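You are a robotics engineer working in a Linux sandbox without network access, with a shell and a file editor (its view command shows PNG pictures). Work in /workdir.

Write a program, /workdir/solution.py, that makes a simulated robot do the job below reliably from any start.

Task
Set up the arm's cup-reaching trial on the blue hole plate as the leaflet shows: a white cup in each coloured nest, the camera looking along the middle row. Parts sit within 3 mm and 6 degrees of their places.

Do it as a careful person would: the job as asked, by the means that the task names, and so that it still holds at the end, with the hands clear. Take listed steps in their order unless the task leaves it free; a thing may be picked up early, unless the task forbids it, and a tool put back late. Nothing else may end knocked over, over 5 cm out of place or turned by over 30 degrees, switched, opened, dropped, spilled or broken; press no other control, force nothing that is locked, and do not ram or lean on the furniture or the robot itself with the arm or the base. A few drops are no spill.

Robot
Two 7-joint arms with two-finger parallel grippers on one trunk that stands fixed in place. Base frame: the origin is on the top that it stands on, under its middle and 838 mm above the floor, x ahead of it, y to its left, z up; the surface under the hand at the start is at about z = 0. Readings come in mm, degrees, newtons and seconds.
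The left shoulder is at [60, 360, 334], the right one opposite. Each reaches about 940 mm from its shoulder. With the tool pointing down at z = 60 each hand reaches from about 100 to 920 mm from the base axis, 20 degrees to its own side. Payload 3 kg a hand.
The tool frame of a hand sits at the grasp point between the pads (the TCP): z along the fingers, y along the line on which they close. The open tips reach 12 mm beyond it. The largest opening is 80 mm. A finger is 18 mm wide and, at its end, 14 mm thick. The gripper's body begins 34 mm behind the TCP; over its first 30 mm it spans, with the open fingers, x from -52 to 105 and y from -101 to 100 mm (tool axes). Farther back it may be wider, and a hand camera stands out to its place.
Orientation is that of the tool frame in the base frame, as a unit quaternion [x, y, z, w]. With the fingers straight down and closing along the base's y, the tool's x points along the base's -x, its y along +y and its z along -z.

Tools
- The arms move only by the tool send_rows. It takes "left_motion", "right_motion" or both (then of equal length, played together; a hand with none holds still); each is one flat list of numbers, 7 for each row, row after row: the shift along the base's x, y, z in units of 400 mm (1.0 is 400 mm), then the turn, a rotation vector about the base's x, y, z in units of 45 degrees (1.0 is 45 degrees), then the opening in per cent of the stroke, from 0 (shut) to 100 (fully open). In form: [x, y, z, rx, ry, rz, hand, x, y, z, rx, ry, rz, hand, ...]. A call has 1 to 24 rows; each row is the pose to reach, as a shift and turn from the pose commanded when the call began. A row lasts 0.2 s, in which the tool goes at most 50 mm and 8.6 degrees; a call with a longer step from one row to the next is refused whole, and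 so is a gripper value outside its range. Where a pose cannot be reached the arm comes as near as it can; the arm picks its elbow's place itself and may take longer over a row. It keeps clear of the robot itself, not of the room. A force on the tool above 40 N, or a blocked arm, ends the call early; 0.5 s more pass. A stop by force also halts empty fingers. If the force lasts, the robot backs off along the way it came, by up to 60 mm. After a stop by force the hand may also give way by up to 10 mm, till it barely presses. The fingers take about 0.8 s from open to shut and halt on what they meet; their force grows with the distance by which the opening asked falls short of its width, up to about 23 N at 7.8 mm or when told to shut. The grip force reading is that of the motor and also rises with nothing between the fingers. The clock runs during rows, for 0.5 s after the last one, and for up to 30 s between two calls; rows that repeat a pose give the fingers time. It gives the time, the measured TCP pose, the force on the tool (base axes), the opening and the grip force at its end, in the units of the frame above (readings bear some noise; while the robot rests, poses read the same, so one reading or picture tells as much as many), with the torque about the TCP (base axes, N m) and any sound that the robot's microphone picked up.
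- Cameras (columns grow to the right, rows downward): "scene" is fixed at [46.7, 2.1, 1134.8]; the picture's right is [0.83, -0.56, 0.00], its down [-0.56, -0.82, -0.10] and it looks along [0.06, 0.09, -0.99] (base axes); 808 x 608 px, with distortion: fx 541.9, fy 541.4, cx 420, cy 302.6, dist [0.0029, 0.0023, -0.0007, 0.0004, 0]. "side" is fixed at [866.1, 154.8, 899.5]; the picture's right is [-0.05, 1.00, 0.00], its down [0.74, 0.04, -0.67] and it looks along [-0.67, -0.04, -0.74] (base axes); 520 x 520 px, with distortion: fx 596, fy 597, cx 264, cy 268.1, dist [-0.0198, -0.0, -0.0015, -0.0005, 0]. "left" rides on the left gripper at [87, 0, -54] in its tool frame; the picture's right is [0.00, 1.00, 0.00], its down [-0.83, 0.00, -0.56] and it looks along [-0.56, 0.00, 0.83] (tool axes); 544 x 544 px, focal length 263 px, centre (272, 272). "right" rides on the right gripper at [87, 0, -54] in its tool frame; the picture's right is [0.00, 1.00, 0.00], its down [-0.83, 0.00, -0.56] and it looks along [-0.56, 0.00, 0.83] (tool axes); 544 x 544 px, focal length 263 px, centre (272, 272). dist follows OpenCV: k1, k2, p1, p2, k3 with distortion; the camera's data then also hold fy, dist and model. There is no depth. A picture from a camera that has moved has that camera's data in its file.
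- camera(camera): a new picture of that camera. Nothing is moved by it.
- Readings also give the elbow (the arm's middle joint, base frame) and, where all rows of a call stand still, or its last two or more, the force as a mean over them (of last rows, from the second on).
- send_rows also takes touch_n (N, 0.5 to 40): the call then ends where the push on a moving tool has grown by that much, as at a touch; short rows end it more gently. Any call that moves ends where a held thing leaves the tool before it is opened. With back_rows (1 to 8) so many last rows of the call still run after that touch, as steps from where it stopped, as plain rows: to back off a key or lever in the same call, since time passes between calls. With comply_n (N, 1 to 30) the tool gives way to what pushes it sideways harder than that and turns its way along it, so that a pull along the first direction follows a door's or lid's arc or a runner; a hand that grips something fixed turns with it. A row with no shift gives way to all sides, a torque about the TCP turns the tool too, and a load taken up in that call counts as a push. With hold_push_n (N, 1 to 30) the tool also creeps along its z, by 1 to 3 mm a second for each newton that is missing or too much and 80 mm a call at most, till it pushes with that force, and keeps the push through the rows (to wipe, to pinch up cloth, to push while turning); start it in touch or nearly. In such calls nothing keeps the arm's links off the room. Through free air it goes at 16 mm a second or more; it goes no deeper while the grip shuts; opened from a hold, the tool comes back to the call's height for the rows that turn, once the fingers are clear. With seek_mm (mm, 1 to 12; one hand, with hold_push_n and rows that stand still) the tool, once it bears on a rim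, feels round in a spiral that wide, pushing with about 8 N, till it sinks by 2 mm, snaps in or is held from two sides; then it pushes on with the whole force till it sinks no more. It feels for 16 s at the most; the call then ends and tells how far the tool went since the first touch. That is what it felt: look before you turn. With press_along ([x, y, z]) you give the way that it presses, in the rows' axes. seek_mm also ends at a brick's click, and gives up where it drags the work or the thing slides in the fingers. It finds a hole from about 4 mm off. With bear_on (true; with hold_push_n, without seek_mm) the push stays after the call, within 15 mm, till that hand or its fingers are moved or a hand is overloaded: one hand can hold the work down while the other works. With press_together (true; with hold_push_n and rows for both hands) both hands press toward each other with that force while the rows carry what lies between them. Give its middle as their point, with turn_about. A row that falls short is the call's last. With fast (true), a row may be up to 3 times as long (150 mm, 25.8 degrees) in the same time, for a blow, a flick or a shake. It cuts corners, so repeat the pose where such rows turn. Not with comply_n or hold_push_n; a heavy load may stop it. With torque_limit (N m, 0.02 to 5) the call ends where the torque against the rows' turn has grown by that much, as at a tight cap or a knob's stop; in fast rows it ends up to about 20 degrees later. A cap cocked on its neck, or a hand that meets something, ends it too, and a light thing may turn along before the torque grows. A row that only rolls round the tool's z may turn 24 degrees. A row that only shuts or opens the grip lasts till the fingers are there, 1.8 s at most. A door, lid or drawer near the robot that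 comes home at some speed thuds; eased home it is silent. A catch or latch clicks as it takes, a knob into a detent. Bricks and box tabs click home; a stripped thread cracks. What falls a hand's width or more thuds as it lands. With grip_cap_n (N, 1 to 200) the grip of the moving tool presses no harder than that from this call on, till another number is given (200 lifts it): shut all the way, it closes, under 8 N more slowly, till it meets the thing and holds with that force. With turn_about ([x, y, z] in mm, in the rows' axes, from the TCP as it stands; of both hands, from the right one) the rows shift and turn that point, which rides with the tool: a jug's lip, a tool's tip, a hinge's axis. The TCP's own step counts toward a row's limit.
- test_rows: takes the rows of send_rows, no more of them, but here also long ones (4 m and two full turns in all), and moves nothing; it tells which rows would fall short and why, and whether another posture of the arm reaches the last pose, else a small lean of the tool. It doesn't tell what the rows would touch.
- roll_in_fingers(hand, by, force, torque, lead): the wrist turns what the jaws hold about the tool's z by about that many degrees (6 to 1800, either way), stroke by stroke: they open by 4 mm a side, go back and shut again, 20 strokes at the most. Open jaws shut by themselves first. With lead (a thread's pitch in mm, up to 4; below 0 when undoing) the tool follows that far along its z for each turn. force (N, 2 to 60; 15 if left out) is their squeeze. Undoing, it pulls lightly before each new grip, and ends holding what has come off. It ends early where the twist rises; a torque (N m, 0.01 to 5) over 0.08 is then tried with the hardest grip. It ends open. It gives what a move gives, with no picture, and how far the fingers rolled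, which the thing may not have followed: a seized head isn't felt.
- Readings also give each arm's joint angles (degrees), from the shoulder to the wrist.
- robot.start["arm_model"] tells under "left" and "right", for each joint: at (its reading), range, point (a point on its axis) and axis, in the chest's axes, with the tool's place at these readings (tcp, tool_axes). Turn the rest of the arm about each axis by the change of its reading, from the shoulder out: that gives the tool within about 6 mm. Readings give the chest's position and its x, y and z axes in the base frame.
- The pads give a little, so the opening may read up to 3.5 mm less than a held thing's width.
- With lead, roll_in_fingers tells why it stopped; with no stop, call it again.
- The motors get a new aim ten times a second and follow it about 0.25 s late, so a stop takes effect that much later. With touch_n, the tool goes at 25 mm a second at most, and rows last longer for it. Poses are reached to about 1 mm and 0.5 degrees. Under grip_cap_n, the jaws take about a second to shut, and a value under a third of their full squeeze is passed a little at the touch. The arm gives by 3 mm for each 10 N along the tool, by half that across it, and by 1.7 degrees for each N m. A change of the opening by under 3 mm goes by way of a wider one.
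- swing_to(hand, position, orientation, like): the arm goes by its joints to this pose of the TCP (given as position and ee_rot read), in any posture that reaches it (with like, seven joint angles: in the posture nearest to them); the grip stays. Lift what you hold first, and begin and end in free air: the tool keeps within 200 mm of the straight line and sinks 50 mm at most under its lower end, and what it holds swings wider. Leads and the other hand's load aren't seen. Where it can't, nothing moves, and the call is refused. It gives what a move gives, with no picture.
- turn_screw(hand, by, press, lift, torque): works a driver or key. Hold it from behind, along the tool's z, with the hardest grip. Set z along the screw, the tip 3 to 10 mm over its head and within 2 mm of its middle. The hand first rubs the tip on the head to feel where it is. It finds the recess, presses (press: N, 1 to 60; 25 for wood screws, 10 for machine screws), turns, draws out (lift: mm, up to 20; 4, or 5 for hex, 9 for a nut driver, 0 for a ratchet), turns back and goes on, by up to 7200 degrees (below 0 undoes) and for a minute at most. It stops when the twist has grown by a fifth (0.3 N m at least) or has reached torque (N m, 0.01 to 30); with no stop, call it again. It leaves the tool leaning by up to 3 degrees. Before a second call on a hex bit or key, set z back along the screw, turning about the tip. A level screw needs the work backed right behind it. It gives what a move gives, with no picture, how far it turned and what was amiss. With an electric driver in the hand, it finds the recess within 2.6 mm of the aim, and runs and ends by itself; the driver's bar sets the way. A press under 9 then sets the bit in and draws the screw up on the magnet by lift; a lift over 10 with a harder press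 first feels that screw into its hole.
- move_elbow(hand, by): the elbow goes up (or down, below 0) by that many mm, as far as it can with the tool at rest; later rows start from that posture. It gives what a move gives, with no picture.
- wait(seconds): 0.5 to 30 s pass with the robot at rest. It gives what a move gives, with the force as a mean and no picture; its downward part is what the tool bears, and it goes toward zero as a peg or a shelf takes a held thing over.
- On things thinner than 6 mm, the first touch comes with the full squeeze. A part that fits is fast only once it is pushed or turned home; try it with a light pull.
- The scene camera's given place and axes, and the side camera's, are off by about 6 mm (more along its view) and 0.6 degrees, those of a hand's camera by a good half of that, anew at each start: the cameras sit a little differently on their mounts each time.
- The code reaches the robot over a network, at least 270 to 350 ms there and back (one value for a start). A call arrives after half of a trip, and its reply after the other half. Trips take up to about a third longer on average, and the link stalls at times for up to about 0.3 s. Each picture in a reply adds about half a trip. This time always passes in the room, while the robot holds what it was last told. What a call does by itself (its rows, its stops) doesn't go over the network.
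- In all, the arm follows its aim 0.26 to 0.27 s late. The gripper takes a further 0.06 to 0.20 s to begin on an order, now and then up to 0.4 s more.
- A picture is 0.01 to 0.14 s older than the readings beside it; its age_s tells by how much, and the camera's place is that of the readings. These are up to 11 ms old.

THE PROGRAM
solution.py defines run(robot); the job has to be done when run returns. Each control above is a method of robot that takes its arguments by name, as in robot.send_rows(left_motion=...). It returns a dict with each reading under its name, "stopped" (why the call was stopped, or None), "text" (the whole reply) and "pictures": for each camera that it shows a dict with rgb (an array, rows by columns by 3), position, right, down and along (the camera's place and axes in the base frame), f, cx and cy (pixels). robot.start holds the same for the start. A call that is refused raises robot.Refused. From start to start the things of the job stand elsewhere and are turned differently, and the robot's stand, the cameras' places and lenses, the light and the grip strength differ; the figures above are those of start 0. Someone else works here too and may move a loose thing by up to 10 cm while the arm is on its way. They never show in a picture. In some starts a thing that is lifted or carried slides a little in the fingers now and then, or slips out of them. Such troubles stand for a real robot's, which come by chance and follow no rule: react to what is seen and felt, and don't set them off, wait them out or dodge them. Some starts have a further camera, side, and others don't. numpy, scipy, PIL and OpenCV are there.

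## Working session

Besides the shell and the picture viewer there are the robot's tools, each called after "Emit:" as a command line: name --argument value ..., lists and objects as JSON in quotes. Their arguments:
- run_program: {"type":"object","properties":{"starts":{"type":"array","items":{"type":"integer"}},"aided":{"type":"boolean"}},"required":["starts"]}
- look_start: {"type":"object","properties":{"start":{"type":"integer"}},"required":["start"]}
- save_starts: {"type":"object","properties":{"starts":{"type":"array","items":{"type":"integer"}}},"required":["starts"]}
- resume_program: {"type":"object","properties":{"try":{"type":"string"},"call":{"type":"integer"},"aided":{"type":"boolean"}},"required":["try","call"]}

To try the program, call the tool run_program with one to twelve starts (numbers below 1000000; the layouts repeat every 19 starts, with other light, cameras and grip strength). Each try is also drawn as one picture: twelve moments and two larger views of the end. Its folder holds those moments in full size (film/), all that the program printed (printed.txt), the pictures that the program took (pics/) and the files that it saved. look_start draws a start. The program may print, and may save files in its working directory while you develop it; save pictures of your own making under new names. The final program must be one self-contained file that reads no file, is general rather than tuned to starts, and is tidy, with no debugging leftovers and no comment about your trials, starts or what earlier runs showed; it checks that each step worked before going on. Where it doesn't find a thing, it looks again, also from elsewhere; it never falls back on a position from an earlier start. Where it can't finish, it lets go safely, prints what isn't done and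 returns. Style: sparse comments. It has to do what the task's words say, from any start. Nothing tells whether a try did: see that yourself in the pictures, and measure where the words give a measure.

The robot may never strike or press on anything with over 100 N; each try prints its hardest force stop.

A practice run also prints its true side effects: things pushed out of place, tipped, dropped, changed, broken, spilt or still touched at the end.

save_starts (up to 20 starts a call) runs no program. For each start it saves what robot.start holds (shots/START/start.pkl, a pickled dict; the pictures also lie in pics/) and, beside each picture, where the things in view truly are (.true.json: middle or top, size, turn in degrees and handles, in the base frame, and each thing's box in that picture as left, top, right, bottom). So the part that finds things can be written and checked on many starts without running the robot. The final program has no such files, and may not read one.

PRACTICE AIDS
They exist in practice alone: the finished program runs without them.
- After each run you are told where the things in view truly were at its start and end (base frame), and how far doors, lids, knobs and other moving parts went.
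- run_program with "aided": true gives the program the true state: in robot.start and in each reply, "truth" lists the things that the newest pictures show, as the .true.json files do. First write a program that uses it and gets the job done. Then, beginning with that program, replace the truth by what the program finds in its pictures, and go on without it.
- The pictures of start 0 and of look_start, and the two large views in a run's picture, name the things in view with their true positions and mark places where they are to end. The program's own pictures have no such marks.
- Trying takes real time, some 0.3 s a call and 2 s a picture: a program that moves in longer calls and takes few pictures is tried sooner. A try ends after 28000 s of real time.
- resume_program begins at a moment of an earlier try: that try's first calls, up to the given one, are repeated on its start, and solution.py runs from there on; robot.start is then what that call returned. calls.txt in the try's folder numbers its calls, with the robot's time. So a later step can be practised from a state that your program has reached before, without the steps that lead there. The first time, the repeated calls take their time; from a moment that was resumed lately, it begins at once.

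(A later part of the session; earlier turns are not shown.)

```bash
cd /workdir; cat src/30_parts.py src/45_fit.py
```

```text
# ---------------------------------------------------------------- the things

DECK, PEG = 18., 14.
PAINTED, ANY, BARE = 1, 0, -1
HOLES = {f'{column}{row}': np.array([55. * (row - 2), 55. * (2 - k), DECK])
         for k, column in enumerate('ABCDE') for row in (1, 2, 3)}
ALL_HOLES = np.array(list(HOLES.values()) + [(x, y, DECK) for x in (-105, -35, 35, 105) for y in (-225, 225)])


def around(r, z, angle):
    return np.stack(np.broadcast_arrays(r * np.cos(angle), r * np.sin(angle), z), -1)


class Shape:
    """A turned body. Its profile lists (radius, height, coat of the next stretch), from the foot's middle round."""

    def __init__(self, paint, profile, rods, grips=(), rests=(), anchor=None):
        self.paint, self.rods, self.grips, self.rests = paint, rods, grips, rests
        self.peg = PEG if profile[:4] == PEG_PROFILE else 0.
        self.corners = corners = np.array([point[:2] for point in profile], float)
        coats = np.array([point[2] for point in profile[:-1]])
        self.length, self.radius = corners[:, 1].max(), corners[:, 0].max()
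        self.middle = np.array([0, 0, self.length / 2])
        steps = np.diff(corners, axis=0)
        normals = unit(steps[:, ::-1] * (1, -1))
        inside = cv2.fillPoly(np.zeros((700, 160), np.uint8), [np.int32(corners * 5 + (0, 10))], 1)
        self.inside = cv2.erode(inside, np.ones((5, 5), np.uint8)) > 0
        self.stretches = [(*(corners[k] + steps[k] * (j + .5) / n), *normals[k], k) for k in range(len(steps))
                          for n in [max(1, round(np.linalg.norm(steps[k]) / 3))] for j in range(n)]
        r, z, nr, nz, k = self.stretches = np.array(self.stretches).T
        angle = np.arange(5 * len(r)) * 2.4
        r, z, nr, nz, k = np.repeat(self.stretches, 5, 1)
        self.skin, self.skin_normals, self.coats = around(r, z, angle), around(nr, nz, angle), coats[k.astype(int)]
        rings = [(*corners[k], 2 * np.pi * j / n, *normals[k - 1], *normals[k],
                  normals[k - 1] @ normals[k] < .6 or coats[k - 1] * coats[k] < 0)
                 for k in range(1, len(steps)) for n in [int(1.5 * corners[k, 0])] for j in range(n)]
        r, z, angle, nr0, nz0, nr1, nz1, crease = np.array(rings).T
        self.rings, self.ring_ways = around(r, z, angle), around(1, 0, angle + np.pi / 2)
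        self.ring_faces, self.creases = np.stack([around(nr0, nz0, angle), around(nr1, nz1, angle)]), crease > 0
        self.balls = np.c_[np.vstack([self.rings[::4], self.skin[::4]]), np.zeros(len(self.rings[::4]) + len(self.skin[::4]))]
        self.anchor = anchor or self.middle[2]

    def solids(self, T):
        return [rod(*size, T) for size in self.rods]

    def in_sight(self, points, eye):
        ray = points[:, None] + unit(eye - points)[:, None] * np.arange(1, 70, 1.2)[:, None]
        row, column = np.int32(ray[..., 2] * 5 + 10.5), np.int32(np.hypot(ray[..., 0], ray[..., 1]) * 5 + .5)
        return ~self.inside[row.clip(0, 699), column.clip(0, 159)].any(1)

    def outline(self, eye):
        """What an eye in the shape's frame sees: edge points, their directions, painted points and bare points."""
        facing = (self.ring_faces * (eye - self.rings)).sum(-1) > 0
        ring = self.creases | (facing[0] != facing[1])
        r, z, nr, nz, _ = self.stretches[:, self.stretches[2] > .05]
        cosine = (r - nz * (eye[2] - z) / nr) / (np.hypot(*eye[:2]) + 1e-6)
        r, z, nr, nz, cosine = np.array([r, z, nr, nz, cosine])[:, np.abs(cosine) < 1]
        angles = np.arctan2(eye[1], eye[0]) + np.outer((1, -1), np.arccos(cosine))
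        points = np.vstack([self.rings[ring], *around(r, z, angles)])
        ways = np.vstack([self.ring_ways[ring], *around(-nz, nr, angles)])
        seen = self.in_sight(points, eye)
        face = ((self.skin_normals * unit(eye - self.skin)).sum(-1) > .25) & (self.coats != ANY)
        face[face] = self.in_sight(self.skin[face], eye)
        return points[seen], ways[seen], self.skin[face & (self.coats == PAINTED)], self.skin[face & (self.coats == BARE)]


class Leaflet:
    """The leaflet's stand, known by its edges, its printed grid and its blue drawings; the origin is under its face."""
    face = spin(1, rad(-60))
    paint, middle, radius = 'blue', spot(face, (150, 0, 0)), 150
    across = np.array([(u, y, 0) for u in (6, 101, 189, 276) for y in range(-195, 200, 15)], float)
    upward = np.array([(u, y, 0) for y in (-210, -67, 67, 210) for u in range(15, 300, 15)], float)
    balls = carry(face, np.vstack([across, upward]))
    ways = carry(face, np.repeat([(0., 1, 0), (1, 0, 0)], (len(across), len(upward)), 0))
    drawings = carry(face, np.array([(u + du, y + dy, 0.) for u, y in ((44, -128), (233, 132), (40, -8))
                                     for du in (-8, 8) for dy in (-22, 22)]))

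    def outline(self, eye):
        return self.balls, self.ways, self.drawings, self.drawings[:0]

    def solids(self, T):
        return [box((0, -212, -60), (308, 212, 2), T @ self.face), box((60, -212, 0), (200, 212, 100), T),
                box((120, -212, 0), (200, 212, 230), T)]


PEG_PROFILE = [(0, 0, ANY), (4, 0, ANY), (5.9, 2, ANY), (5.9, PEG, ANY)]


def coated(coat, *corners):
    return [(r, z, coat) for r, z in corners]


def post(length, paint):
    banded = paint != 'black'
    body = (coated(BARE, (13, PEG)) + coated(PAINTED, (13, 16.8)) + coated(BARE, (13, 26), (13, length)) if banded
            else coated(PAINTED, (13, PEG), (13, length)))
    return Shape(paint, PEG_PROFILE + body + coated(ANY, (6.2, length), (6.2, length - 16), (0, length - 16)),
                 [(6, 0, PEG), (13, PEG, length)], [(26, PEG, length)],
                 [(0, length / 2), (90, 13), (180, length / 2)], 21 if banded else None)


def nest(paint):
    return Shape(paint, PEG_PROFILE + coated(PAINTED, (26, PEG), (26, 28.3), (21.6, 28.3), (21.6, 20), (0, 20)),
                 [(6, 0, PEG), (26, PEG, 29)], [(52, PEG, 29), (12, 0, PEG)], [(0, 14.5), (34, 14.5), (90, 26), (180, 14.5)], 21)


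CUP = Shape('white', coated(PAINTED, (0, 0), (18.8, 0), (26.8, 50)) + coated(ANY, (23.7, 50), (17, 3.5), (0, 3.5)),
            [(22, 0, 18), (24.5, 18, 34), (26.5, 34, 50)], [(52, 28, 50)], [(0, 25), (81, 22.5), (180, 25)])
CAMERA = Shape('white', PEG_PROFILE + coated(PAINTED, (21, PEG), (22.8, 15.5), (22.8, 29.2), (15, 32), (15, 35), (20.2, 43),
                                             (20.2, 64.8), (18.5, 67.5), (12, 74.5), (6, 76.7), (0, 77.2)),
               [(6, 0, PEG), (22.8, PEG, 30), (20.2, 30, 70), (13, 70, 77)], [(45.6, 15, 30), (40.4, 44, 64)],
               [(0, 38.5), (59, 29), (78, 24), (93, 21)], 55)
LENS = Shape('black', coated(ANY, (0, 15)) + coated(PAINTED, (10.9, 15), (10.9, 28.1), (0, 28.1)), [(11.5, 15, 29.5)])
BLOB = Shape('white', coated(PAINTED, *[(22 * np.sin(a), 22 - 22 * np.cos(a)) for a in np.linspace(0, np.pi, 9)]), [])
LENS_MOUNT = pose((0, 0, 55), turn(0, np.pi / 2))
LEAFLET = Leaflet()
SHAPES = {'tall post': post(94, 'green'), 'medium post': post(69, 'yellow'), 'short post': post(44, 'red'),
          'mast': post(129, 'black'), 'green nest': nest('green'), 'yellow nest': nest('yellow'), 'red nest': nest('red'),
          'cup 1': CUP, 'cup 2': CUP, 'cup 3': CUP, 'camera': CAMERA}
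TOWERS = [('short post', 'red nest', 'D1'), ('medium post', 'yellow nest', 'C3'), ('tall post', 'green nest', 'E3')]
NEST_FLOOR = 20


def on_top(name, hole):
    return HOLES[hole] + (SHAPES[name].length - 2 * PEG) * UP


# The leaflet's steps in order: the kind of part, and the place of its foot on the plate.
STEPS = ([(name, HOLES[hole] - PEG * UP) for name, _, hole in TOWERS[::-1]] + [('mast', HOLES['A2'] - PEG * UP)]
         + [(name, on_top(below, hole)) for below, name, hole in TOWERS] + [('camera', on_top('mast', 'A2'))]
         + [('cup', on_top(below, hole) + NEST_FLOOR * UP) for below, _, hole in TOWERS])


def fixtures(plate):
    """The table, which comes first, its plate and rails, and the robot's trunk."""
    return [box((-900, -900, -200), (900, 900, 0), plate), box((-80, -135, 0), (80, 135, DECK), plate),
            box((-12, -158, 0), (12, 158, 5), plate)] + TRUNK + [
        box((-reach, y - 16, 0), (reach, y + 16, top), plate) for y in (-225, 225) for reach, top in ((125, DECK), (147, 5))]


def walls(plate, ahead=385):
    """The cell's frame behind the leaflet and the bounds to either side."""
    return [box((ahead, -900, 0), (900, 900, 1500), plate), box((-900, -1200, 0), (900, -745, 1500), plate),
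            box((-900, 730, 0), (900, 1200, 1500), plate), box((345, 220, 0), (900, 430, 60), plate)]


# ---------------------------------------------------------------- fitting shapes to pictures

FREE, FLAT = np.eye(6), np.eye(6)[[0, 1, 5]]


def in_plain_view(view, points, solids):
    eye, centre = view.place[:3, 3], points.mean(0)
    reach, spread = np.linalg.norm(eye - centre), np.linalg.norm(points - centre, axis=1).max()
    steps = np.r_[3:40:4, 40:reach - 40:10]
    line = centre + np.outer(steps, unit(eye - centre))
    near = [solid for solid in solids + view.robot_solids if distance([solid], line, spread + 9).min() < spread + 8]
    return distance(near, points[:, None] + unit(eye - points)[:, None] * steps[:, None], 1.).min(1) > -.5


def glimpses(shape, T, views, solids):
    """For each view, the shape's edge and surface points that nothing hides."""
    out = []
    for view in views:
        eye, middle = view.place[:3, 3], spot(T, shape.middle)
        if np.linalg.norm(eye - middle) > 600 + shape.radius or view.sample(view.open, carry(T, shape.balls[:, :3])).mean() < .15:
            continue
        points, ways, painted, bare = shape.outline(spot(np.linalg.inv(T), eye))
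        if len(points) > 5:
            seen = np.split(in_plain_view(view, carry(T, np.vstack([points, painted, bare])), solids),
                            np.cumsum([len(points), len(painted)]))
            if seen[0].sum() > 5:
                out.append((view, view.weight(middle), points[seen[0]], ways[seen[0]], painted[seen[1]], bare[seen[2]]))
    return out


def edge_support(view, level, points, ways):
    uv = view.project(points)
    du, dv = np.moveaxis(view.project(points + ways) - uv, -1, 0)
    field = view.pixels(view.edges[level], uv)
    support = (field[..., 0] * (dv * dv - du * du) - 2 * field[..., 1] * du * dv) / (du * du + dv * dv + 1e-9)
    return support.sum(-1), field[..., 2].sum(-1)


def paint_support(view, paint, points):
    if not points.size:
        return np.zeros((2, len(points)))
    return view.sample(view.paints[paint], points).sum(-1), view.sample(view.open, points).sum(-1)


def verdict(tally):
    """How well a pose agrees with the pictures: 0.4 and more where the thing is, 0.2 and less elsewhere."""
    edges, edge_count, painted, painted_count, stained, bare_count = tally
    colour = (painted + .7) / (painted_count + 1) - stained / (bare_count + 1)
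    return edges / (edge_count + 12) * (.2 + .8 * np.clip(colour, 0, 1))


def match(shape, seen, poses, level=0):
    tally = np.zeros((6, len(poses)))
    for view, weight, points, ways, painted, bare in seen:
        tally += weight * np.array([*edge_support(view, level, carry(poses, points), ways @ np.swapaxes(poses[:, :3, :3], 1, 2)),
                                    *paint_support(view, shape.paint, carry(poses, painted)),
                                    *paint_support(view, shape.paint, carry(poses, bare))])
    return verdict(tally)


def nudged(T, pivot, twists):
    """T shifted (mm) and turned about the pivot (degrees)."""
    return pose(pivot + twists[..., :3], Rot.from_rotvec(twists[..., 3:], degrees=True).as_matrix()) @ pose(-pivot) @ T


def refine(shape, T, views, solids, freedoms, levels=(2, 1, 0), trust=0.):
    """Climbs to the best match near T. Each row of `freedoms` is a twist the size of the doubt along it.

    Straying from T by that much costs `trust`, which pins down what the pictures leave open.
    """
    rng, spread, score, strayed = np.random.default_rng(0), np.eye(len(freedoms)), 0., 0.
    for level in levels:
        seen = glimpses(shape, T, views, solids)
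        pivot, mean = spot(T, shape.middle), np.zeros(len(freedoms))
        for _ in range(3 if level else 5):
            tries = rng.multivariate_normal(mean, spread, 25 * len(freedoms))
            tries[0] = mean
            scores = match(shape, seen, nudged(T, pivot, tries @ freedoms), level) - trust * ((strayed + tries) ** 2).sum(1)
            best = tries[np.argsort(-scores)[:4 * len(freedoms)]]
            spread = .8 * (best - mean).T @ (best - mean) / len(best) + .1 * spread
            mean, score = best.mean(0), scores.max()
        T, strayed = nudged(T, pivot, mean @ freedoms), strayed + mean
        spread += .02 * np.eye(len(freedoms))
    return T, score


def loose(T, shift, lean):
    return np.vstack([shift * FREE[:3], lean * np.c_[np.zeros((2, 3)), T[:3, :2].T]])


def find_leaflet(views, plate):
    places = level_grid(np.arange(60, 400, 8), np.arange(-350, 350, 8), 0).reshape(-1, 3)
    poses = (plate @ pose(places[:, None], turn(2, rad(np.arange(-45, 46, 3))))).reshape(-1, 4, 4)
    blue = np.concatenate([seen_share(views, 'blue', carry(some, LEAFLET.drawings)).mean(1) for some in np.array_split(poses, 8)])
    poses = poses[np.argsort(-blue)[:600]]
    scores = match(LEAFLET, [(view, 1, *LEAFLET.outline(None)) for view in views], poses, 2)
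    return max((refine(LEAFLET, T, views, [], FLAT * [[6], [6], [2]], (2, 1)) for T in poses[np.argsort(-scores)[:3]]),
               key=lambda fit: fit[1])


@functools.cache
def sketches(shape):
    """A few edge and surface points of the shape as seen from every tenth degree off its axis."""
    outlines = [shape.outline(shape.middle + 350 * np.array([np.sin(a), 0, np.cos(a)])) for a in rad(np.arange(.1, 181, 10))]
    few = [[part[np.linspace(0, len(part) - 1, count).astype(int)] if len(part) else np.full((count, 3), 1e4)
            for part, count in zip(outline, (36, 36, 6, 6))] for outline in outlines]
    points, ways, painted, bare = (np.array(part) for part in zip(*few))
    return np.concatenate([ways, points - shape.middle, painted - shape.middle, bare - shape.middle], 1, dtype=np.float32)


def rough_match(shape, poses, views):
    centres, axes, tally = np.float32(spot(poses, shape.middle)), poses[:, :3, 2], np.zeros((6, len(poses)))
    for view in views:
        sight = view.place[:3, 3] - centres
        reach = np.linalg.norm(sight, axis=1)
        within = np.flatnonzero((view.sample(view.open, centres[:, None])[:, 0] > 0) & (reach < 620))
        for k in np.array_split(within, 1 + len(within) // 3000) if len(within) else []:
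            rise = (sight[k] * axes[k]).sum(1)
            toward = unit(sight[k] - rise[:, None] * axes[k])
            table = sketches(shape)[np.degrees(np.arccos(rise / (reach[k] + 1e-3)) / 10).round().astype(int)]
            table = table @ np.float32(np.stack([toward, np.cross(axes[k], toward), axes[k]], 1))
            points, painted, bare = np.split(table[:, 36:] + centres[k, None], (36, 42), 1)
            tally[:, k] += np.minimum(1, (330 / reach[k]) ** 2) * [
                *edge_support(view, 2, points, table[:, :36]), *paint_support(view, shape.paint, painted),
                *paint_support(view, shape.paint, bare)]
    return verdict(tally)


def likely_poses(shape, views, plate, seats, solids):
    """Resting poses all over the table that look most like the shape, best first."""
    floor = carry(plate, level_grid(np.arange(-360, 400, 6), np.arange(-480, 500, 6), 0))
    floor = floor + DECK * UP * (distance(solids, floor + 10 * UP) < 0)[..., None]
    tinges = [cv2.dilate(view.paints[shape.paint], np.ones((9, 9))) for view in views]
    poses = [plate @ pose(ALL_HOLES - shape.peg * UP), np.array(seats)]
    for lean, height in shape.rests:
        anchors = floor + UP * (height + (shape.anchor - shape.middle[2]) * np.cos(rad(lean)))
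        share = sum(view.sample(tinge, anchors) for view, tinge in zip(views, tinges)) / (
            sum(view.sample(view.open, anchors) for view in views) + .5)
        anchors = anchors[(share > .25) & (distance(solids, anchors) > 6)]
        if len(anchors) > 400 and lean % 180:
            anchors = anchors[np.argsort(-rough_match(BLOB, pose(anchors - BLOB.middle), views))[:400]] if shape.paint == 'white' else anchors
        headings = rad(np.arange(0, 360, 15) if lean % 180 else [0])
        poses.append((pose(anchors[:, None], turn(2, headings) @ turn(1, rad(lean))) @ pose(-shape.anchor * UP)).reshape(-1, 4, 4))
    poses = np.concatenate(poses)
    poses = poses[distance(solids, carry(poses, np.outer([PEG + 5, shape.length - 5], UP))).min(1) > 3]
    scores = rough_match(shape, poses, views)
    while len(poses) and scores.max() > 0:
        best = poses[scores.argmax()]
        yield best
        other = (np.linalg.norm(spot(poses, shape.middle) - spot(best, shape.middle), axis=1) > 16) | (poses[:, :3, 2] @ best[:3, 2] < .75)
        poses, scores = poses[other], scores[other]
```

```bash
cd /workdir; cat src/50_world.py
```

```text
# ---------------------------------------------------------------- what is known of the table

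SURE, DOUBTFUL, GONE = .44, .3, .2
PLAIN_LENS = .15
DEV_FITS = []  #DEV


def lens_solids(name, T):
    return LENS.solids(T @ LENS_MOUNT) if name == 'camera' else []


def part_solids(name, T):
    return SHAPES[name].solids(T) + lens_solids(name, T)


def part_balls(name):
    if name != 'camera':
        return SHAPES[name].balls
    return np.vstack([CAMERA.balls, np.c_[carry(LENS_MOUNT, LENS.balls[:, :3]), LENS.balls[:, 3]]])


def aligned(T, axis, pivot):
    """T turned the short way about a point of its own, so that its z lies along the axis."""
    return pose(spot(T, pivot), Rot.align_vectors([axis], [T[:3, 2]])[0].as_matrix() @ T[:3, :3]) @ pose(-pivot)


def dark_area(T, headings, views, solids):
    """For each heading of the lens: how much of it shows dark, less what should and does not."""
    mounts = spin(2, headings) @ LENS_MOUNT
    points = carry(mounts, LENS.skin).reshape(-1, 3)
    normals = carry(pose(R=mounts[:, :3, :3]), LENS.skin_normals * np.hypot(*LENS.skin[:, :2].T)[:, None]).reshape(-1, 3)
    total, placed = 0, carry(T, points)
    for view in views:
        eye = spot(np.linalg.inv(T), view.place[:3, 3])
        area = (normals * unit(eye - points)).sum(-1).clip(0) * CAMERA.in_sight(points, eye) * in_plain_view(view, placed, solids)
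        total += view.weight(T[:3, 3]) * area * (view.sample(view.paints['black'], placed) - .4 * view.sample(view.open, placed))
    return total.reshape(len(headings), -1).sum(1) / 100


def fit_lens(T, views, solids, within=180):
    """Turns the trial camera about its axis to where its lens is seen, and tells how plainly it is."""
    headings = rad(np.linspace(-within, within, 49))
    areas = dark_area(T, headings, views, solids)
    T, headings = T @ spin(2, headings[areas.argmax()]), rad(np.arange(-10, 10.1, .5))
    seen = glimpses(LENS, T @ LENS_MOUNT, views, solids + CAMERA.solids(T))
    lenses = T @ spin(2, headings) @ LENS_MOUNT
    scores = match(LENS, seen, lenses, 1) + match(LENS, seen, lenses) - headings ** 2
    return T @ spin(2, headings[scores.argmax()]), areas.max()


class World:
    def __init__(self):
        self.plate = self.leaflet = None
        self.mounts = {hand: np.eye(4) for hand in SIDE}
        self.parts, self.views, self.sightings = {}, [], []
        self.held, self.mirages = None, []

    def missing(self):
        return [name for name in SHAPES if name not in self.parts and name != self.held]

    def loose_solids(self, without):
        return [solid for name, T in self.parts.items() if name not in without for solid in part_solids(name, T)]

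    def solids(self, *without):
        """Everything in the way of an arm. What has not been found yet is given ample room."""
        if self.plate is None:
            return TRUNK + walls(pose((210, 60, 0)), 470) + [box((-900, -900, -200), (1100, 900, 268))]
        stand = LEAFLET.solids(self.leaflet) if self.leaflet is not None else [box((130, -400, 0), (500, 400, 268), self.plate)]
        return fixtures(self.plate) + walls(self.plate) + stand + self.loose_solids(without)

    def hiding(self, *without):
        stand = LEAFLET.solids(self.leaflet) if self.leaflet is not None else []
        return (fixtures(self.plate) + walls(self.plate) + pedestal('left') + pedestal('right') + stand
                + self.loose_solids(without))

    def seat(self, step):
        return self.plate @ pose(STEPS[step][1])

    def seats(self, name):
        return [self.seat(step) for step, (kind, _) in enumerate(STEPS) if name.startswith(kind)]

    def clutter(self, *without):
        return TRUNK + pedestal('left') + pedestal('right') + LEAFLET.solids(self.leaflet) + self.loose_solids(without)

    def trial(self):
        return [rod(27, 0, 80, self.seat(step)) for step in range(len(STEPS))]

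    def open_ground(self, radius):
        """Level places of this radius on the table and on the plate."""
        grid = level_grid(np.arange(-180, 200, 15), np.arange(-375, 380, 15), 0).reshape(-1, 3)
        on_plate = (np.abs(grid[:, :2]) < (80 - radius, 135 - radius)).all(1)
        on_table = distance(fixtures(np.eye(4))[1:3] + fixtures(np.eye(4))[-4:], grid) > radius
        return carry(self.plate, np.vstack([grid[on_plate] + DECK * UP, grid[on_table]]))

    def occupant(self, step):
        """The part that sits in this step's place as it should, or None."""
        for name, T in self.parts.items():
            shift, twist = gap(self.seat(step), T)
            if (name.startswith(STEPS[step][0]) and np.linalg.norm(shift) < 2.6 and tilt(T) < rad(4)
                    and (name != 'camera' or abs(twist[2]) < rad(3))):
                return name

    def unplaced(self):
        placed = [self.occupant(step) for step in range(len(STEPS))]
        return [name for name in self.parts if name not in placed and not self.covered(name)]

    def floor(self, shape, T):
        """The height of the foot of a part that stands here: on the table, on the plate or a rail, or in a hole."""
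        raised_ground = distance(fixtures(self.plate), T[:3, 3] * (1, 1, 0) + 10 * UP) < 0
        in_hole = np.hypot(*(carry(self.plate, ALL_HOLES) - T[:3, 3])[:, :2].T).min() < 4
        return DECK * raised_ground - shape.peg * in_hole

    def calibrate(self, views):
        for view in views:
            holes = spot_holes(view, self.plate)
            if len(holes) > 2:
                self.sightings.append((view.hand, view.given, view.optics, holes))
        self.plate, self.mounts = fit_mounts(self.sightings, self.plate)
        for view in self.views + views:
            view.place = view.given @ self.mounts[view.hand]

    def find_furniture(self):
        if self.plate is None:
            self.plate = rough_plate(self.views)
            for _ in range(2 if self.plate is not None else 0):
                self.sightings = []
                self.calibrate(self.views)
            if len(self.sightings) < 3:
                self.plate = None
        if self.plate is not None:
            T, score = find_leaflet(self.views, self.plate)
            self.leaflet = T if score > DOUBTFUL else self.leaflet

    def fit(self, name, T, solids):
        """The best pose near T and its score; a pose that floats, sinks in or is hardly in view scores less."""
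        shape, views = SHAPES[name], self.views
        T, score = refine(shape, T, views, solids, loose(T, 4, 8))
        seats = [seat for seat in self.seats(name) if np.linalg.norm(gap(T, seat)[0]) < 6]
        if tilt(T) < rad(8):
            T = aligned(T, UP, shape.middle)
            drop = (seats[0][2, 3] if seats else self.floor(shape, T)) - T[2, 3]
            T, score = refine(shape, raised(T, drop * (abs(drop) < (3 if seats else 7))), views, solids, FLAT[:2], (1, 0))
            score += .03
        if name == 'camera':
            T, area = fit_lens(T, views, solids)
            score += np.clip(.2 * (area - .2), -.1, .05)
        points = part_balls(name)[:, :3]
        points = points[points[:, 2] >= shape.peg] if tilt(T) < .1 and T[2, 3] > 2 else points
        adrift = 0 if seats else abs(distance(solids, carry(T, points)).min())
        sights = sum(weight * view.sample(view.open, carry(T, edge)).mean() for view, weight, edge, *_ in glimpses(shape, T, views, solids))
        mirages = sum(other is shape and np.linalg.norm(spot(T, shape.middle) - place) < 15 for other, place in self.mirages)
        return T, score - min(.03 * max(adrift - 2, 0), .2) - .2 * max(1.6 - sights, 0) - .05 * mirages

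    def search(self, least):
        """Checks the known parts in the last survey's pictures, then looks for the others all over the table."""
        for name in reversed([name for name in SHAPES if name in self.parts]):
            if not self.covered(name):
                T, score = self.fit(name, self.parts[name], self.hiding(name))
                shift, twist = gap(T @ pose(SHAPES[name].middle), self.parts[name] @ pose(SHAPES[name].middle))
                print('again', name, round(score, 2), shift.round(1), np.degrees(twist).round())  #DEV
                if score < DOUBTFUL:
                    del self.parts[name]
                elif np.linalg.norm(shift) > 3 or np.linalg.norm(twist[:2]) > rad(6) or name == 'camera' and abs(twist[2]) > rad(4):
                    self.parts[name] = T
        for name in self.missing():
            solids, best = self.hiding(), (None, least)
            guesses = likely_poses(SHAPES[name], self.views, self.plate, self.seats(name), solids)
            for k, T in enumerate(itertools.islice(guesses, 12)):
                if k > 1 and best[1] > SURE:
                    break
                best = max(best, self.fit(name, T, solids), key=lambda fit: fit[1])
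            if best[0] is not None:
                self.parts[name] = best[0]
                print('found', name, round(best[1], 2), spot(best[0], SHAPES[name].middle).round(1), np.degrees(tilt(best[0])).round())  #DEV

    def covered(self, name):
        T = self.parts[name]
        return any(np.hypot(*gap(T, other)[0][:2]) < 5 and other[2, 3] > T[2, 3] + 10 for other in self.parts.values())

    def track(self, name, view, must_see):
        """Where a close picture shows a known part, with the score, which is None if it is hardly in view."""
        shape, T, solids = SHAPES[name], self.parts[name], self.hiding(name)
        seen = glimpses(shape, T, [view], solids)
        whole = len(shape.outline(spot(np.linalg.inv(T), view.place[:3, 3]))[0])
        share = sum(weight * view.sample(view.open, carry(T, edge)).sum() for _, weight, edge, *_ in seen) / whole
        if share < (.25 if must_see else .7):
            return T, None
        return refine(shape, T, [view], solids, FLAT[:2 if tilt(T) < rad(3) else 3] * 1.5, (1, 0))

    def lose(self, name):
        self.mirages.append((SHAPES[name], spot(self.parts.pop(name), SHAPES[name].middle)))


def fit_in_hand(name, tool, grip, view, solids, trust=.012):
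    """The held part's pose in the tool's frame, where it may have slid or turned between the pads; and the score."""
    shape, T = SHAPES[name], tool @ grip
    x, y, z = tool[:3, :3].T
    swing = np.r_[np.cross(y, spot(T, shape.middle) - tool[:3, 3]) * rad(1), y]
    freedoms = np.array([np.r_[x, 0, 0, 0], np.r_[z, 0, 0, 0], swing])
    near = refine(shape, T, [view], solids + lens_solids(name, T), freedoms * [[1], [.7], [.8]], (1, 0), trust)
    starts = [nudged(T, spot(T, shape.middle), angle * swing + np.r_[-slide * UP, 0, 0, 0])
              for angle, slide in ((0, 4), (0, 10), (-30, 0), (-15, 0), (15, 0), (30, 0))]
    wide = max((refine(shape, start, [view], solids + lens_solids(name, start), freedoms * [[3], [3], [6]], trust=.01)
                for start in starts), key=lambda fit: fit[1])
    DEV_FITS[:] = near, wide  #DEV
    T, score = wide if wide[1] > max(near[1] + .09, DOUBTFUL) else near
    if name == 'camera':
        turned, area = fit_lens(T, [view], solids, 15)
        T = turned if area > PLAIN_LENS else T
    return np.linalg.inv(tool) @ T, score
```

```bash
cd /workdir; cat src/70_job.py
```

```text
# ---------------------------------------------------------------- the job

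SURVEY = {'right': [(355, -135, 180), (370, -270, 100), (265, -135, 60), (220, 45, 0)],
          'left': [(355, 90, 180), (400, 270, -150), (355, 440, -120), (265, 270, -90), (260, 150, -10)]}
MOST_MOVES = 45


class Stuck(Exception):
    """The job cannot be finished."""


class Job:
    def __init__(self, robot):
        self.robot, self.world = robot, World()
        self.arms = {hand: Arm(robot, hand) for hand in SIDE}
        self.arm, self.rng = self.arms['right'], np.random.default_rng(0)
        self.grip = self.plan = self.source = None
        self.failures, self.camera_views = [], []
        self.unsure = True

    # ---- getting about

    def obstacles(self, arm):
        other = self.arms[OTHER[arm.hand]]
        return self.world.solids() + arm_solids(other.hand, other.q, ARMS_APART)

    def rise(self, arm, height):
        """Lifts the tool straight up toward this height, as far as the arm goes freely."""
        path = raised(arm.tool, np.arange(15., height - arm.tool[2, 3] + 15, 15))
        if len(path):
            free = arm_room(arm.hand, follow(arm.hand, arm.q[None], path)[0], walls(self.world.plate) if self.world.plate is not None else []) > -12
            if free[0]:
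                arm.slide(path[free.cumprod().sum() - 1], 25)

    def park(self, arm):
        if np.abs(arm.q - PARKED).max() > .1:
            arm.travel(PARKED, self.obstacles(arm))

    def use(self, hand):
        self.park(self.arms[OTHER[hand]])
        self.arm = self.arms[hand]
        return self.arm

    # ---- looking

    def picture(self, arm):
        other, world = self.arms[OTHER[arm.hand]], self.world
        reply = self.robot.camera(camera=arm.hand)
        view = View(reply['pictures'][arm.hand], arm.hand, arm.width, world.mounts[arm.hand],
                    arm_solids(arm.hand, arm.q)[:12] + arm_solids(other.hand, other.q))
        if world.plate is not None:
            world.calibrate([view])
        self.camera_views = self.camera_views[-11:] + [view]
        DEV_LOG(self, arm, view, reply)  #DEV
        return view

    def sweep(self, round_number):
        """Takes pictures from all over the table; each later round takes them from other places."""
        views = []
        for hand in sorted(SIDE, key=lambda hand: hand != self.arm.hand):
            arm = self.use(hand)
            for x, y, yaw in SURVEY[hand]:
                solids = self.obstacles(arm)
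                for doubt in (round_number > 0, 1, 1, 1):
                    shift = doubt * self.rng.uniform(-1, 1, 3) * (60, 60, 50)
                    low = 50 * doubt * (self.world.leaflet is not None)
                    T = pose((x + shift[0], y + shift[1], 302 - low), pointing_down(rad(yaw + shift[2]), rad(-17)))
                    q = arm.best_posture(T, solids) if ball_room(solids, T, hand_balls(80)) > 15 else None
                    if q is not None:
                        break
                try:
                    if q is not None:
                        arm.travel(q, solids)
                        views.append(self.picture(arm))
                except Trouble as trouble:
                    print(trouble)
        return views

    def survey(self):
        """Finds the plate, the leaflet's stand and every part."""
        world, world.views = self.world, []
        if self.arm.opening < 70:
            self.arm.set_fingers(80)
        for round_number in range(4):
            world.views = world.views[-9:] + self.sweep(round_number)
            world.find_furniture()
            if world.plate is not None and world.leaflet is not None:
                world.search(DOUBTFUL)
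                if not world.missing():
                    self.unsure = False
                    return
        raise Stuck('I cannot find ' + ('the plate' if world.plate is None else ', '.join(world.missing()) or 'the leaflet'))

    def check(self, name, arm):
        """Takes a close picture, to place this part exactly and to see that those around it are still there."""
        view, world, gone = self.picture(arm), self.world, []
        for other in [other for other in world.parts if not world.covered(other)]:
            T, score = world.track(other, view, other == name)
            if score is not None: print('   track', other, round(score, 2), gap(world.parts[other], T)[0].round(1), '<--' * (other == name))  #DEV
            if score is not None and score < (DOUBTFUL if other == name else GONE):
                gone.append(other)
            elif other == name:
                world.parts[name] = T
        if gone:
            self.camera_views = [view]
            for other in gone:
                world.lose(other)
            raise Trouble(f'not where expected: {", ".join(gone)}')
        if name == 'camera':
            world.parts[name], area = fit_lens(world.parts[name], self.camera_views, world.hiding(name), 25)
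            print('   lens', area, np.degrees(np.arctan2(world.parts[name][1, 0], world.parts[name][0, 0])))  #DEV

    def check_lens(self):
        """Looks at the trial camera from in front of its lens."""
        arm, T = self.arm, self.world.parts['camera']
        front = np.arctan2(T[1, 1], T[0, 1])
        yaws, pitches, backs = np.array(list(itertools.product(rad(np.arange(-60, 61, 15)), rad([0, 15, 30]), (60, 90)))).T
        tools = pose(spot(T, (0, 0, 55)), pointing_down(front + yaws, pitches)) @ pose(np.outer(-backs, UP))
        solids = self.world.solids()
        costs = hand_costs(tools, arm.opening, solids) + yaws ** 2 - 2 * pitches
        for hand in (arm.hand, OTHER[arm.hand]):
            _, k, _ = best_station(hand, tools, costs, solids, self.arms[hand].q, backed)
            if k is not None:
                arm = self.use(hand)
                arm.travel(arm.best_posture(tools[k], self.obstacles(arm)), self.obstacles(arm))
                self.camera_views = []
                self.world.parts['camera'] = fit_lens(T, [self.picture(arm)], self.world.hiding('camera'))[0]
                print('   lens check', np.degrees(gap(self.world.plate, self.world.parts['camera'])[1]))  #DEV
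                return

    # ---- taking and setting down

    def holding(self):
        return self.world.held is not None and abs(self.arm.width - self.plan.width + 1) < 5

    def take(self, name, plan):
        world, arm, self.plan = self.world, self.use(plan.hand), plan
        self.failures.append((plan.hand, world.parts[name] @ plan.hold))
        arm.travel(plan.entry, self.obstacles(arm))
        arm.set_fingers(plan.opening)
        expected = world.parts[name]
        self.check(name, arm)
        T = world.parts[name]
        tool = aligned(expected, T[:3, 2], np.zeros(3))
        tool = pose(T[:3, 3], tool[:3, :3]) @ plan.hold
        if ball_room(lens_solids(name, T), tool, hand_balls(plan.width)) < 1:
            raise Trouble('the lens is in the way of the fingers')
        self.unsure = True
        arm.slide(tool, touch_n=4)
        if np.linalg.norm(gap(arm.tool, tool)[0]) > 5:
            arm.slide(backed(tool, STANDOFF))
            raise Trouble(f'the hand met something on its way to the {name}')
        arm.settle(tool, 1.8)
        arm.set_fingers(0, grip_cap_n=14 if SHAPES[name] is CUP else 200)
        world.held, self.source = name, world.parts.pop(name)
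        self.grip = squared(np.linalg.inv(arm.tool) @ T, name == 'camera')
        if not self.holding():
            arm.set_fingers(plan.opening)
            arm.slide(backed(tool, STANDOFF))
            raise Trouble(f'the fingers did not close on the {name} as they should')
        balls = part_balls(name)
        arm.load = np.c_[carry(self.grip, balls[:, :3]), balls[:, 3] + 1]
        if not arm.slide(raised(tool, LIFT), 10) or not self.holding():
            raise Trouble(f'the {name} did not come up')
        self.failures.pop()

    def hover(self, targets):
        """Carries the held part over the best of the targets, and returns that one."""
        arm, world = self.arm, self.world
        tools = targets @ np.linalg.inv(self.grip)
        costs = hand_costs(tools, self.plan.opening - 2, world.solids())
        if world.held == 'camera':
            costs += np.arccos(np.clip(targets[:, :3, 1] @ world.plate[:3, 1], -1, 1))
        costs += [sum(2 * np.exp(-3 * np.sum(gap(tool, other)[1] ** 2)) for _, other in self.failures) for tool in tools]
        _, k, q = best_station(arm.hand, tools, costs, world.solids(), arm.q, raised)
        if k is None:
            return None
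        arm.travel(q, self.obstacles(arm))
        if not self.holding():
            raise Trouble(f'the {world.held} slipped out')
        grip, score = fit_in_hand(world.held, arm.tool, self.grip, self.picture(arm), world.hiding())
        print('   in hand', round(score, 2), gap(self.grip, grip)[0].round(1), np.degrees(gap(self.grip, grip)[1]).round(1))  #DEV
        if score > DOUBTFUL:
            self.grip = grip
        return targets[k]

    def lower(self, target):
        """Sets the held part down at the target, and tells how far short of it the part stays."""
        arm, name = self.arm, self.world.held
        tool = target @ np.linalg.inv(self.grip)
        socket = SHAPES[name].peg * (tilt(target) < .1)
        over = raised(tool, (socket or 9 * (target[2, 3] > 30)) + 4)
        if arm.slide(over, touch_n=4):
            arm.settle(over, .8)
        if not self.holding():
            raise Trouble(f'the {name} slipped out')
        arm.stay(11, hold_push_n=8 if socket else 4, press_along=[0, 0, -1])
        if socket and arm.tool[2, 3] - tool[2, 3] > 3:
            arm.stay(4, hold_push_n=12, seek_mm=4, press_along=[0, 0, -1])
        arm.aim = arm.tool
        print('   lowered', gap(tool, arm.tool)[0].round(1))  #DEV
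        return gap(tool, arm.tool)[0]

    def release(self):
        arm, world = self.arm, self.world
        name, T = world.held, arm.tool @ self.grip
        arm.set_fingers(self.plan.opening, grip_cap_n=200)
        world.held, arm.load, world.parts[name] = None, NO_LOAD, T
        self.camera_views = [] if name == 'camera' else self.camera_views
        if not arm.slide(backed(arm.tool, STANDOFF), 14):
            raise Trouble(f'the hand met something as it left the {name}')
        return name

    def put(self, targets):
        """Puts the held part at one of the targets. False if it is still in the hand."""
        for _ in range(3):
            target = self.hover(targets)
            if target is None:
                return False
            miss = self.lower(target)
            if not self.holding():
                raise Trouble(f'the {self.world.held} slipped out')
            if miss[2] < 3.5:
                name = self.release()
                self.world.parts[name] = target
                self.check(name, self.arm)
                self.unsure = False
                return True
            self.failures.append((self.arm.hand, self.arm.tool))
            self.arm.slide(raised(self.arm.tool, 40), 10)
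        return False

    def put_anywhere(self):
        world, name = self.world, self.world.held
        for targets in [standing_places(name, world), self.source[None]] + lying_places(name, world, self.source, True):
            if len(targets) and self.put(targets):
                return
        raise Stuck(f'I find no place for the {name}')

    # ---- deciding

    def plan_for(self, name, targets, T=None, without=()):
        T = self.world.parts[name] if T is None else T
        if not len(targets):
            return NO_PLAN
        return plan_move(name, T, targets, self.world.solids(name, *without), {hand: arm.q for hand, arm in self.arms.items()}, self.failures)

    def way_aside(self, name):
        world = self.world
        for targets in [standing_places(name, world)] + lying_places(name, world, world.parts[name], True)[:8]:
            plan = self.plan_for(name, targets)
            if plan.hand:
                return name, plan, targets

    def way_home(self, name, step):
        """The next move that brings the part nearer to its place: straight there, or to where it is better to grasp."""
        world, seat = self.world, self.world.seat(step)

        def straight(T):
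            best = self.plan_for(name, seat[None], T) if name == 'camera' else NO_PLAN, seat[None]
            on_seat = np.linalg.norm(gap(seat, T)[0]) < 5
            if not best[0].hand or best[0].cost > 5 and not on_seat:
                plan = self.plan_for(name, seat @ SPINS, T)
                if plan.cost + 1.5 < best[0].cost:
                    best = plan, seat @ SPINS
            return best

        T = world.parts[name]
        best = straight(T)
        bar = best[0].cost - 2
        for targets in lying_places(name, world, T, False) if tilt(T) > rad(45) else []:
            if bar < 7.5:
                break
            onward = straight(targets[0])[0].cost
            plan = self.plan_for(name, targets) if onward < bar else NO_PLAN
            if plan.hand:
                best, bar = (plan, targets), onward - .5
        return (name, *best) if best[0].hand else None

    def neighbours(self, name, points, reach):
        world = self.world
        apart = {other: min(np.hypot(*(spot(world.parts[other], SHAPES[other].middle) - point)[:2]) for point in points)
                 for other in world.unplaced() if other != name}
        return sorted((other for other in apart if apart[other] < reach), key=apart.get)

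    def in_the_way(self, name, step):
        """A loose part that blocks this step's place, or that the step would shut in."""
        world, seat = self.world, self.world.seat(step)
        for other in self.neighbours(name, [seat[:3, 3]], 110):
            T, solids = world.parts[other], world.solids(name, other)
            if ball_room(part_solids(other, T), raised(seat, np.arange(0, 100, 8)), part_balls(name)).min() < 2.5:
                return other
            if not can_lift(other, T, solids + part_solids(name, seat)) and can_lift(other, T, solids):
                return other

    def part_for(self, step):
        names = [name for name in self.world.unplaced() if name.startswith(STEPS[step][0])]
        if not names:
            raise Stuck(f'the {STEPS[step][0]} is out of place under another part')
        return min(names, key=lambda name: np.linalg.norm(gap(self.world.parts[name], self.world.seat(step))[0]))

    def next_move(self, steps):
        step = steps[0]
        name = self.part_for(step)
        other = self.in_the_way(name, step)
        for twin in steps[1:]:
            if other and name.endswith('nest') and other == STEPS[twin][0] and other.endswith('nest'):
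                step, name = twin, other
                other = self.in_the_way(name, step)
        move = other and self.way_aside(other) or self.way_home(name, step)
        if move:
            return move
        near = self.neighbours(name, [self.world.parts[name][:3, 3], self.world.seat(step)[:3, 3]], 170)
        near.sort(key=lambda other: self.plan_for(name, self.world.seat(step) @ SPINS, without=[other]).cost)
        for other in near[:1] + [name] + near[1:]:
            move = self.way_aside(other)
            if move:
                return move
        raise Stuck(f'I find no way to grasp the {name}')

    def steps_left(self):
        return [step for step in range(len(STEPS)) if self.world.plate is None or not self.world.occupant(step)]

    def recover(self):
        """After trouble: keeps what is still held, and draws the hand up out of the parts."""
        arm, world = self.arm, self.world
        if world.held and not self.holding():
            world.held, arm.load, self.unsure = None, NO_LOAD, True
            arm.set_fingers(self.plan.opening, grip_cap_n=200)
        self.unsure |= bool(world.missing())
        self.rise(arm, 200 + 60 * bool(world.held))

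    def build(self):
        for arm in self.arms.values():
            self.rise(arm, 330)
            if arm.tool[0, 3] > 520:
                arm.slide(pose((500, arm.tool[1, 3], 350), arm.tool[:3, :3]))
        inspected, targets = False, ()
        for _ in range(MOST_MOVES):
            try:
                if not self.world.held:
                    if self.unsure or not (self.steps_left() or inspected):
                        self.survey()
                        inspected = True
                    if not self.steps_left():
                        return
                    name, plan, targets = self.next_move(self.steps_left())
                    print('MOVE', name, plan.hand, round(plan.cost, 1), 'to', targets[0, :3, 3].round(), len(targets), 'hold', plan.hold[:3, 3].round(), np.degrees(np.arccos(np.clip(-plan.hold[2, 2], -1, 1))).round(), 'open', plan.opening)  #DEV
                    inspected = False
                    self.take(name, plan)
                name = self.world.held
                if not self.put(targets):
                    self.put_anywhere()
                if name == 'camera' and tilt(self.world.parts[name]) < .1:
                    self.check_lens()
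            except Trouble as trouble:
                print(trouble)
                self.recover()
        raise Stuck('too many moves went wrong')

    def let_go(self):
        """Sets down whatever is still held, and takes both hands out of the way."""
        for action in (self.put_anywhere, self.set_down_here):
            with contextlib.suppress(Trouble, Stuck):
                if self.holding():
                    action()
        for arm in sorted(self.arms.values(), key=lambda arm: arm is not self.arm):
            with contextlib.suppress(Trouble):
                self.rise(arm, 220)
                self.park(arm)

    def set_down_here(self):
        self.arm.slide(raised(self.arm.tool, -self.arm.tool[2, 3]), touch_n=3)
        self.release()


def squared(grip, keep_heading):
    """A part's pose in the tool's frame, once the pads have centred it between them."""
    pivot = np.array([0, 0, -grip[:3, 3] @ grip[:3, 2]])
    grip = aligned(grip, grip[:3, 2] * (1, 0, 1), pivot)
    grip[1, 3] = 0
    return grip if keep_heading else grip @ spin(2, -np.arctan2(grip[1, 0], grip[1, 1]))


def run(robot):
    job = Job(robot)
    try:
        job.build()
    except (Stuck, Trouble) as reason:
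        print(f'Giving up: {reason}.')
        print('Not done:', ', '.join(STEPS[step][0] for step in job.steps_left()) or 'the last check')
    else:
        print('The trial is set up.')
    finally:
        job.let_go()
        DEV_SAVE(job)  #DEV
```

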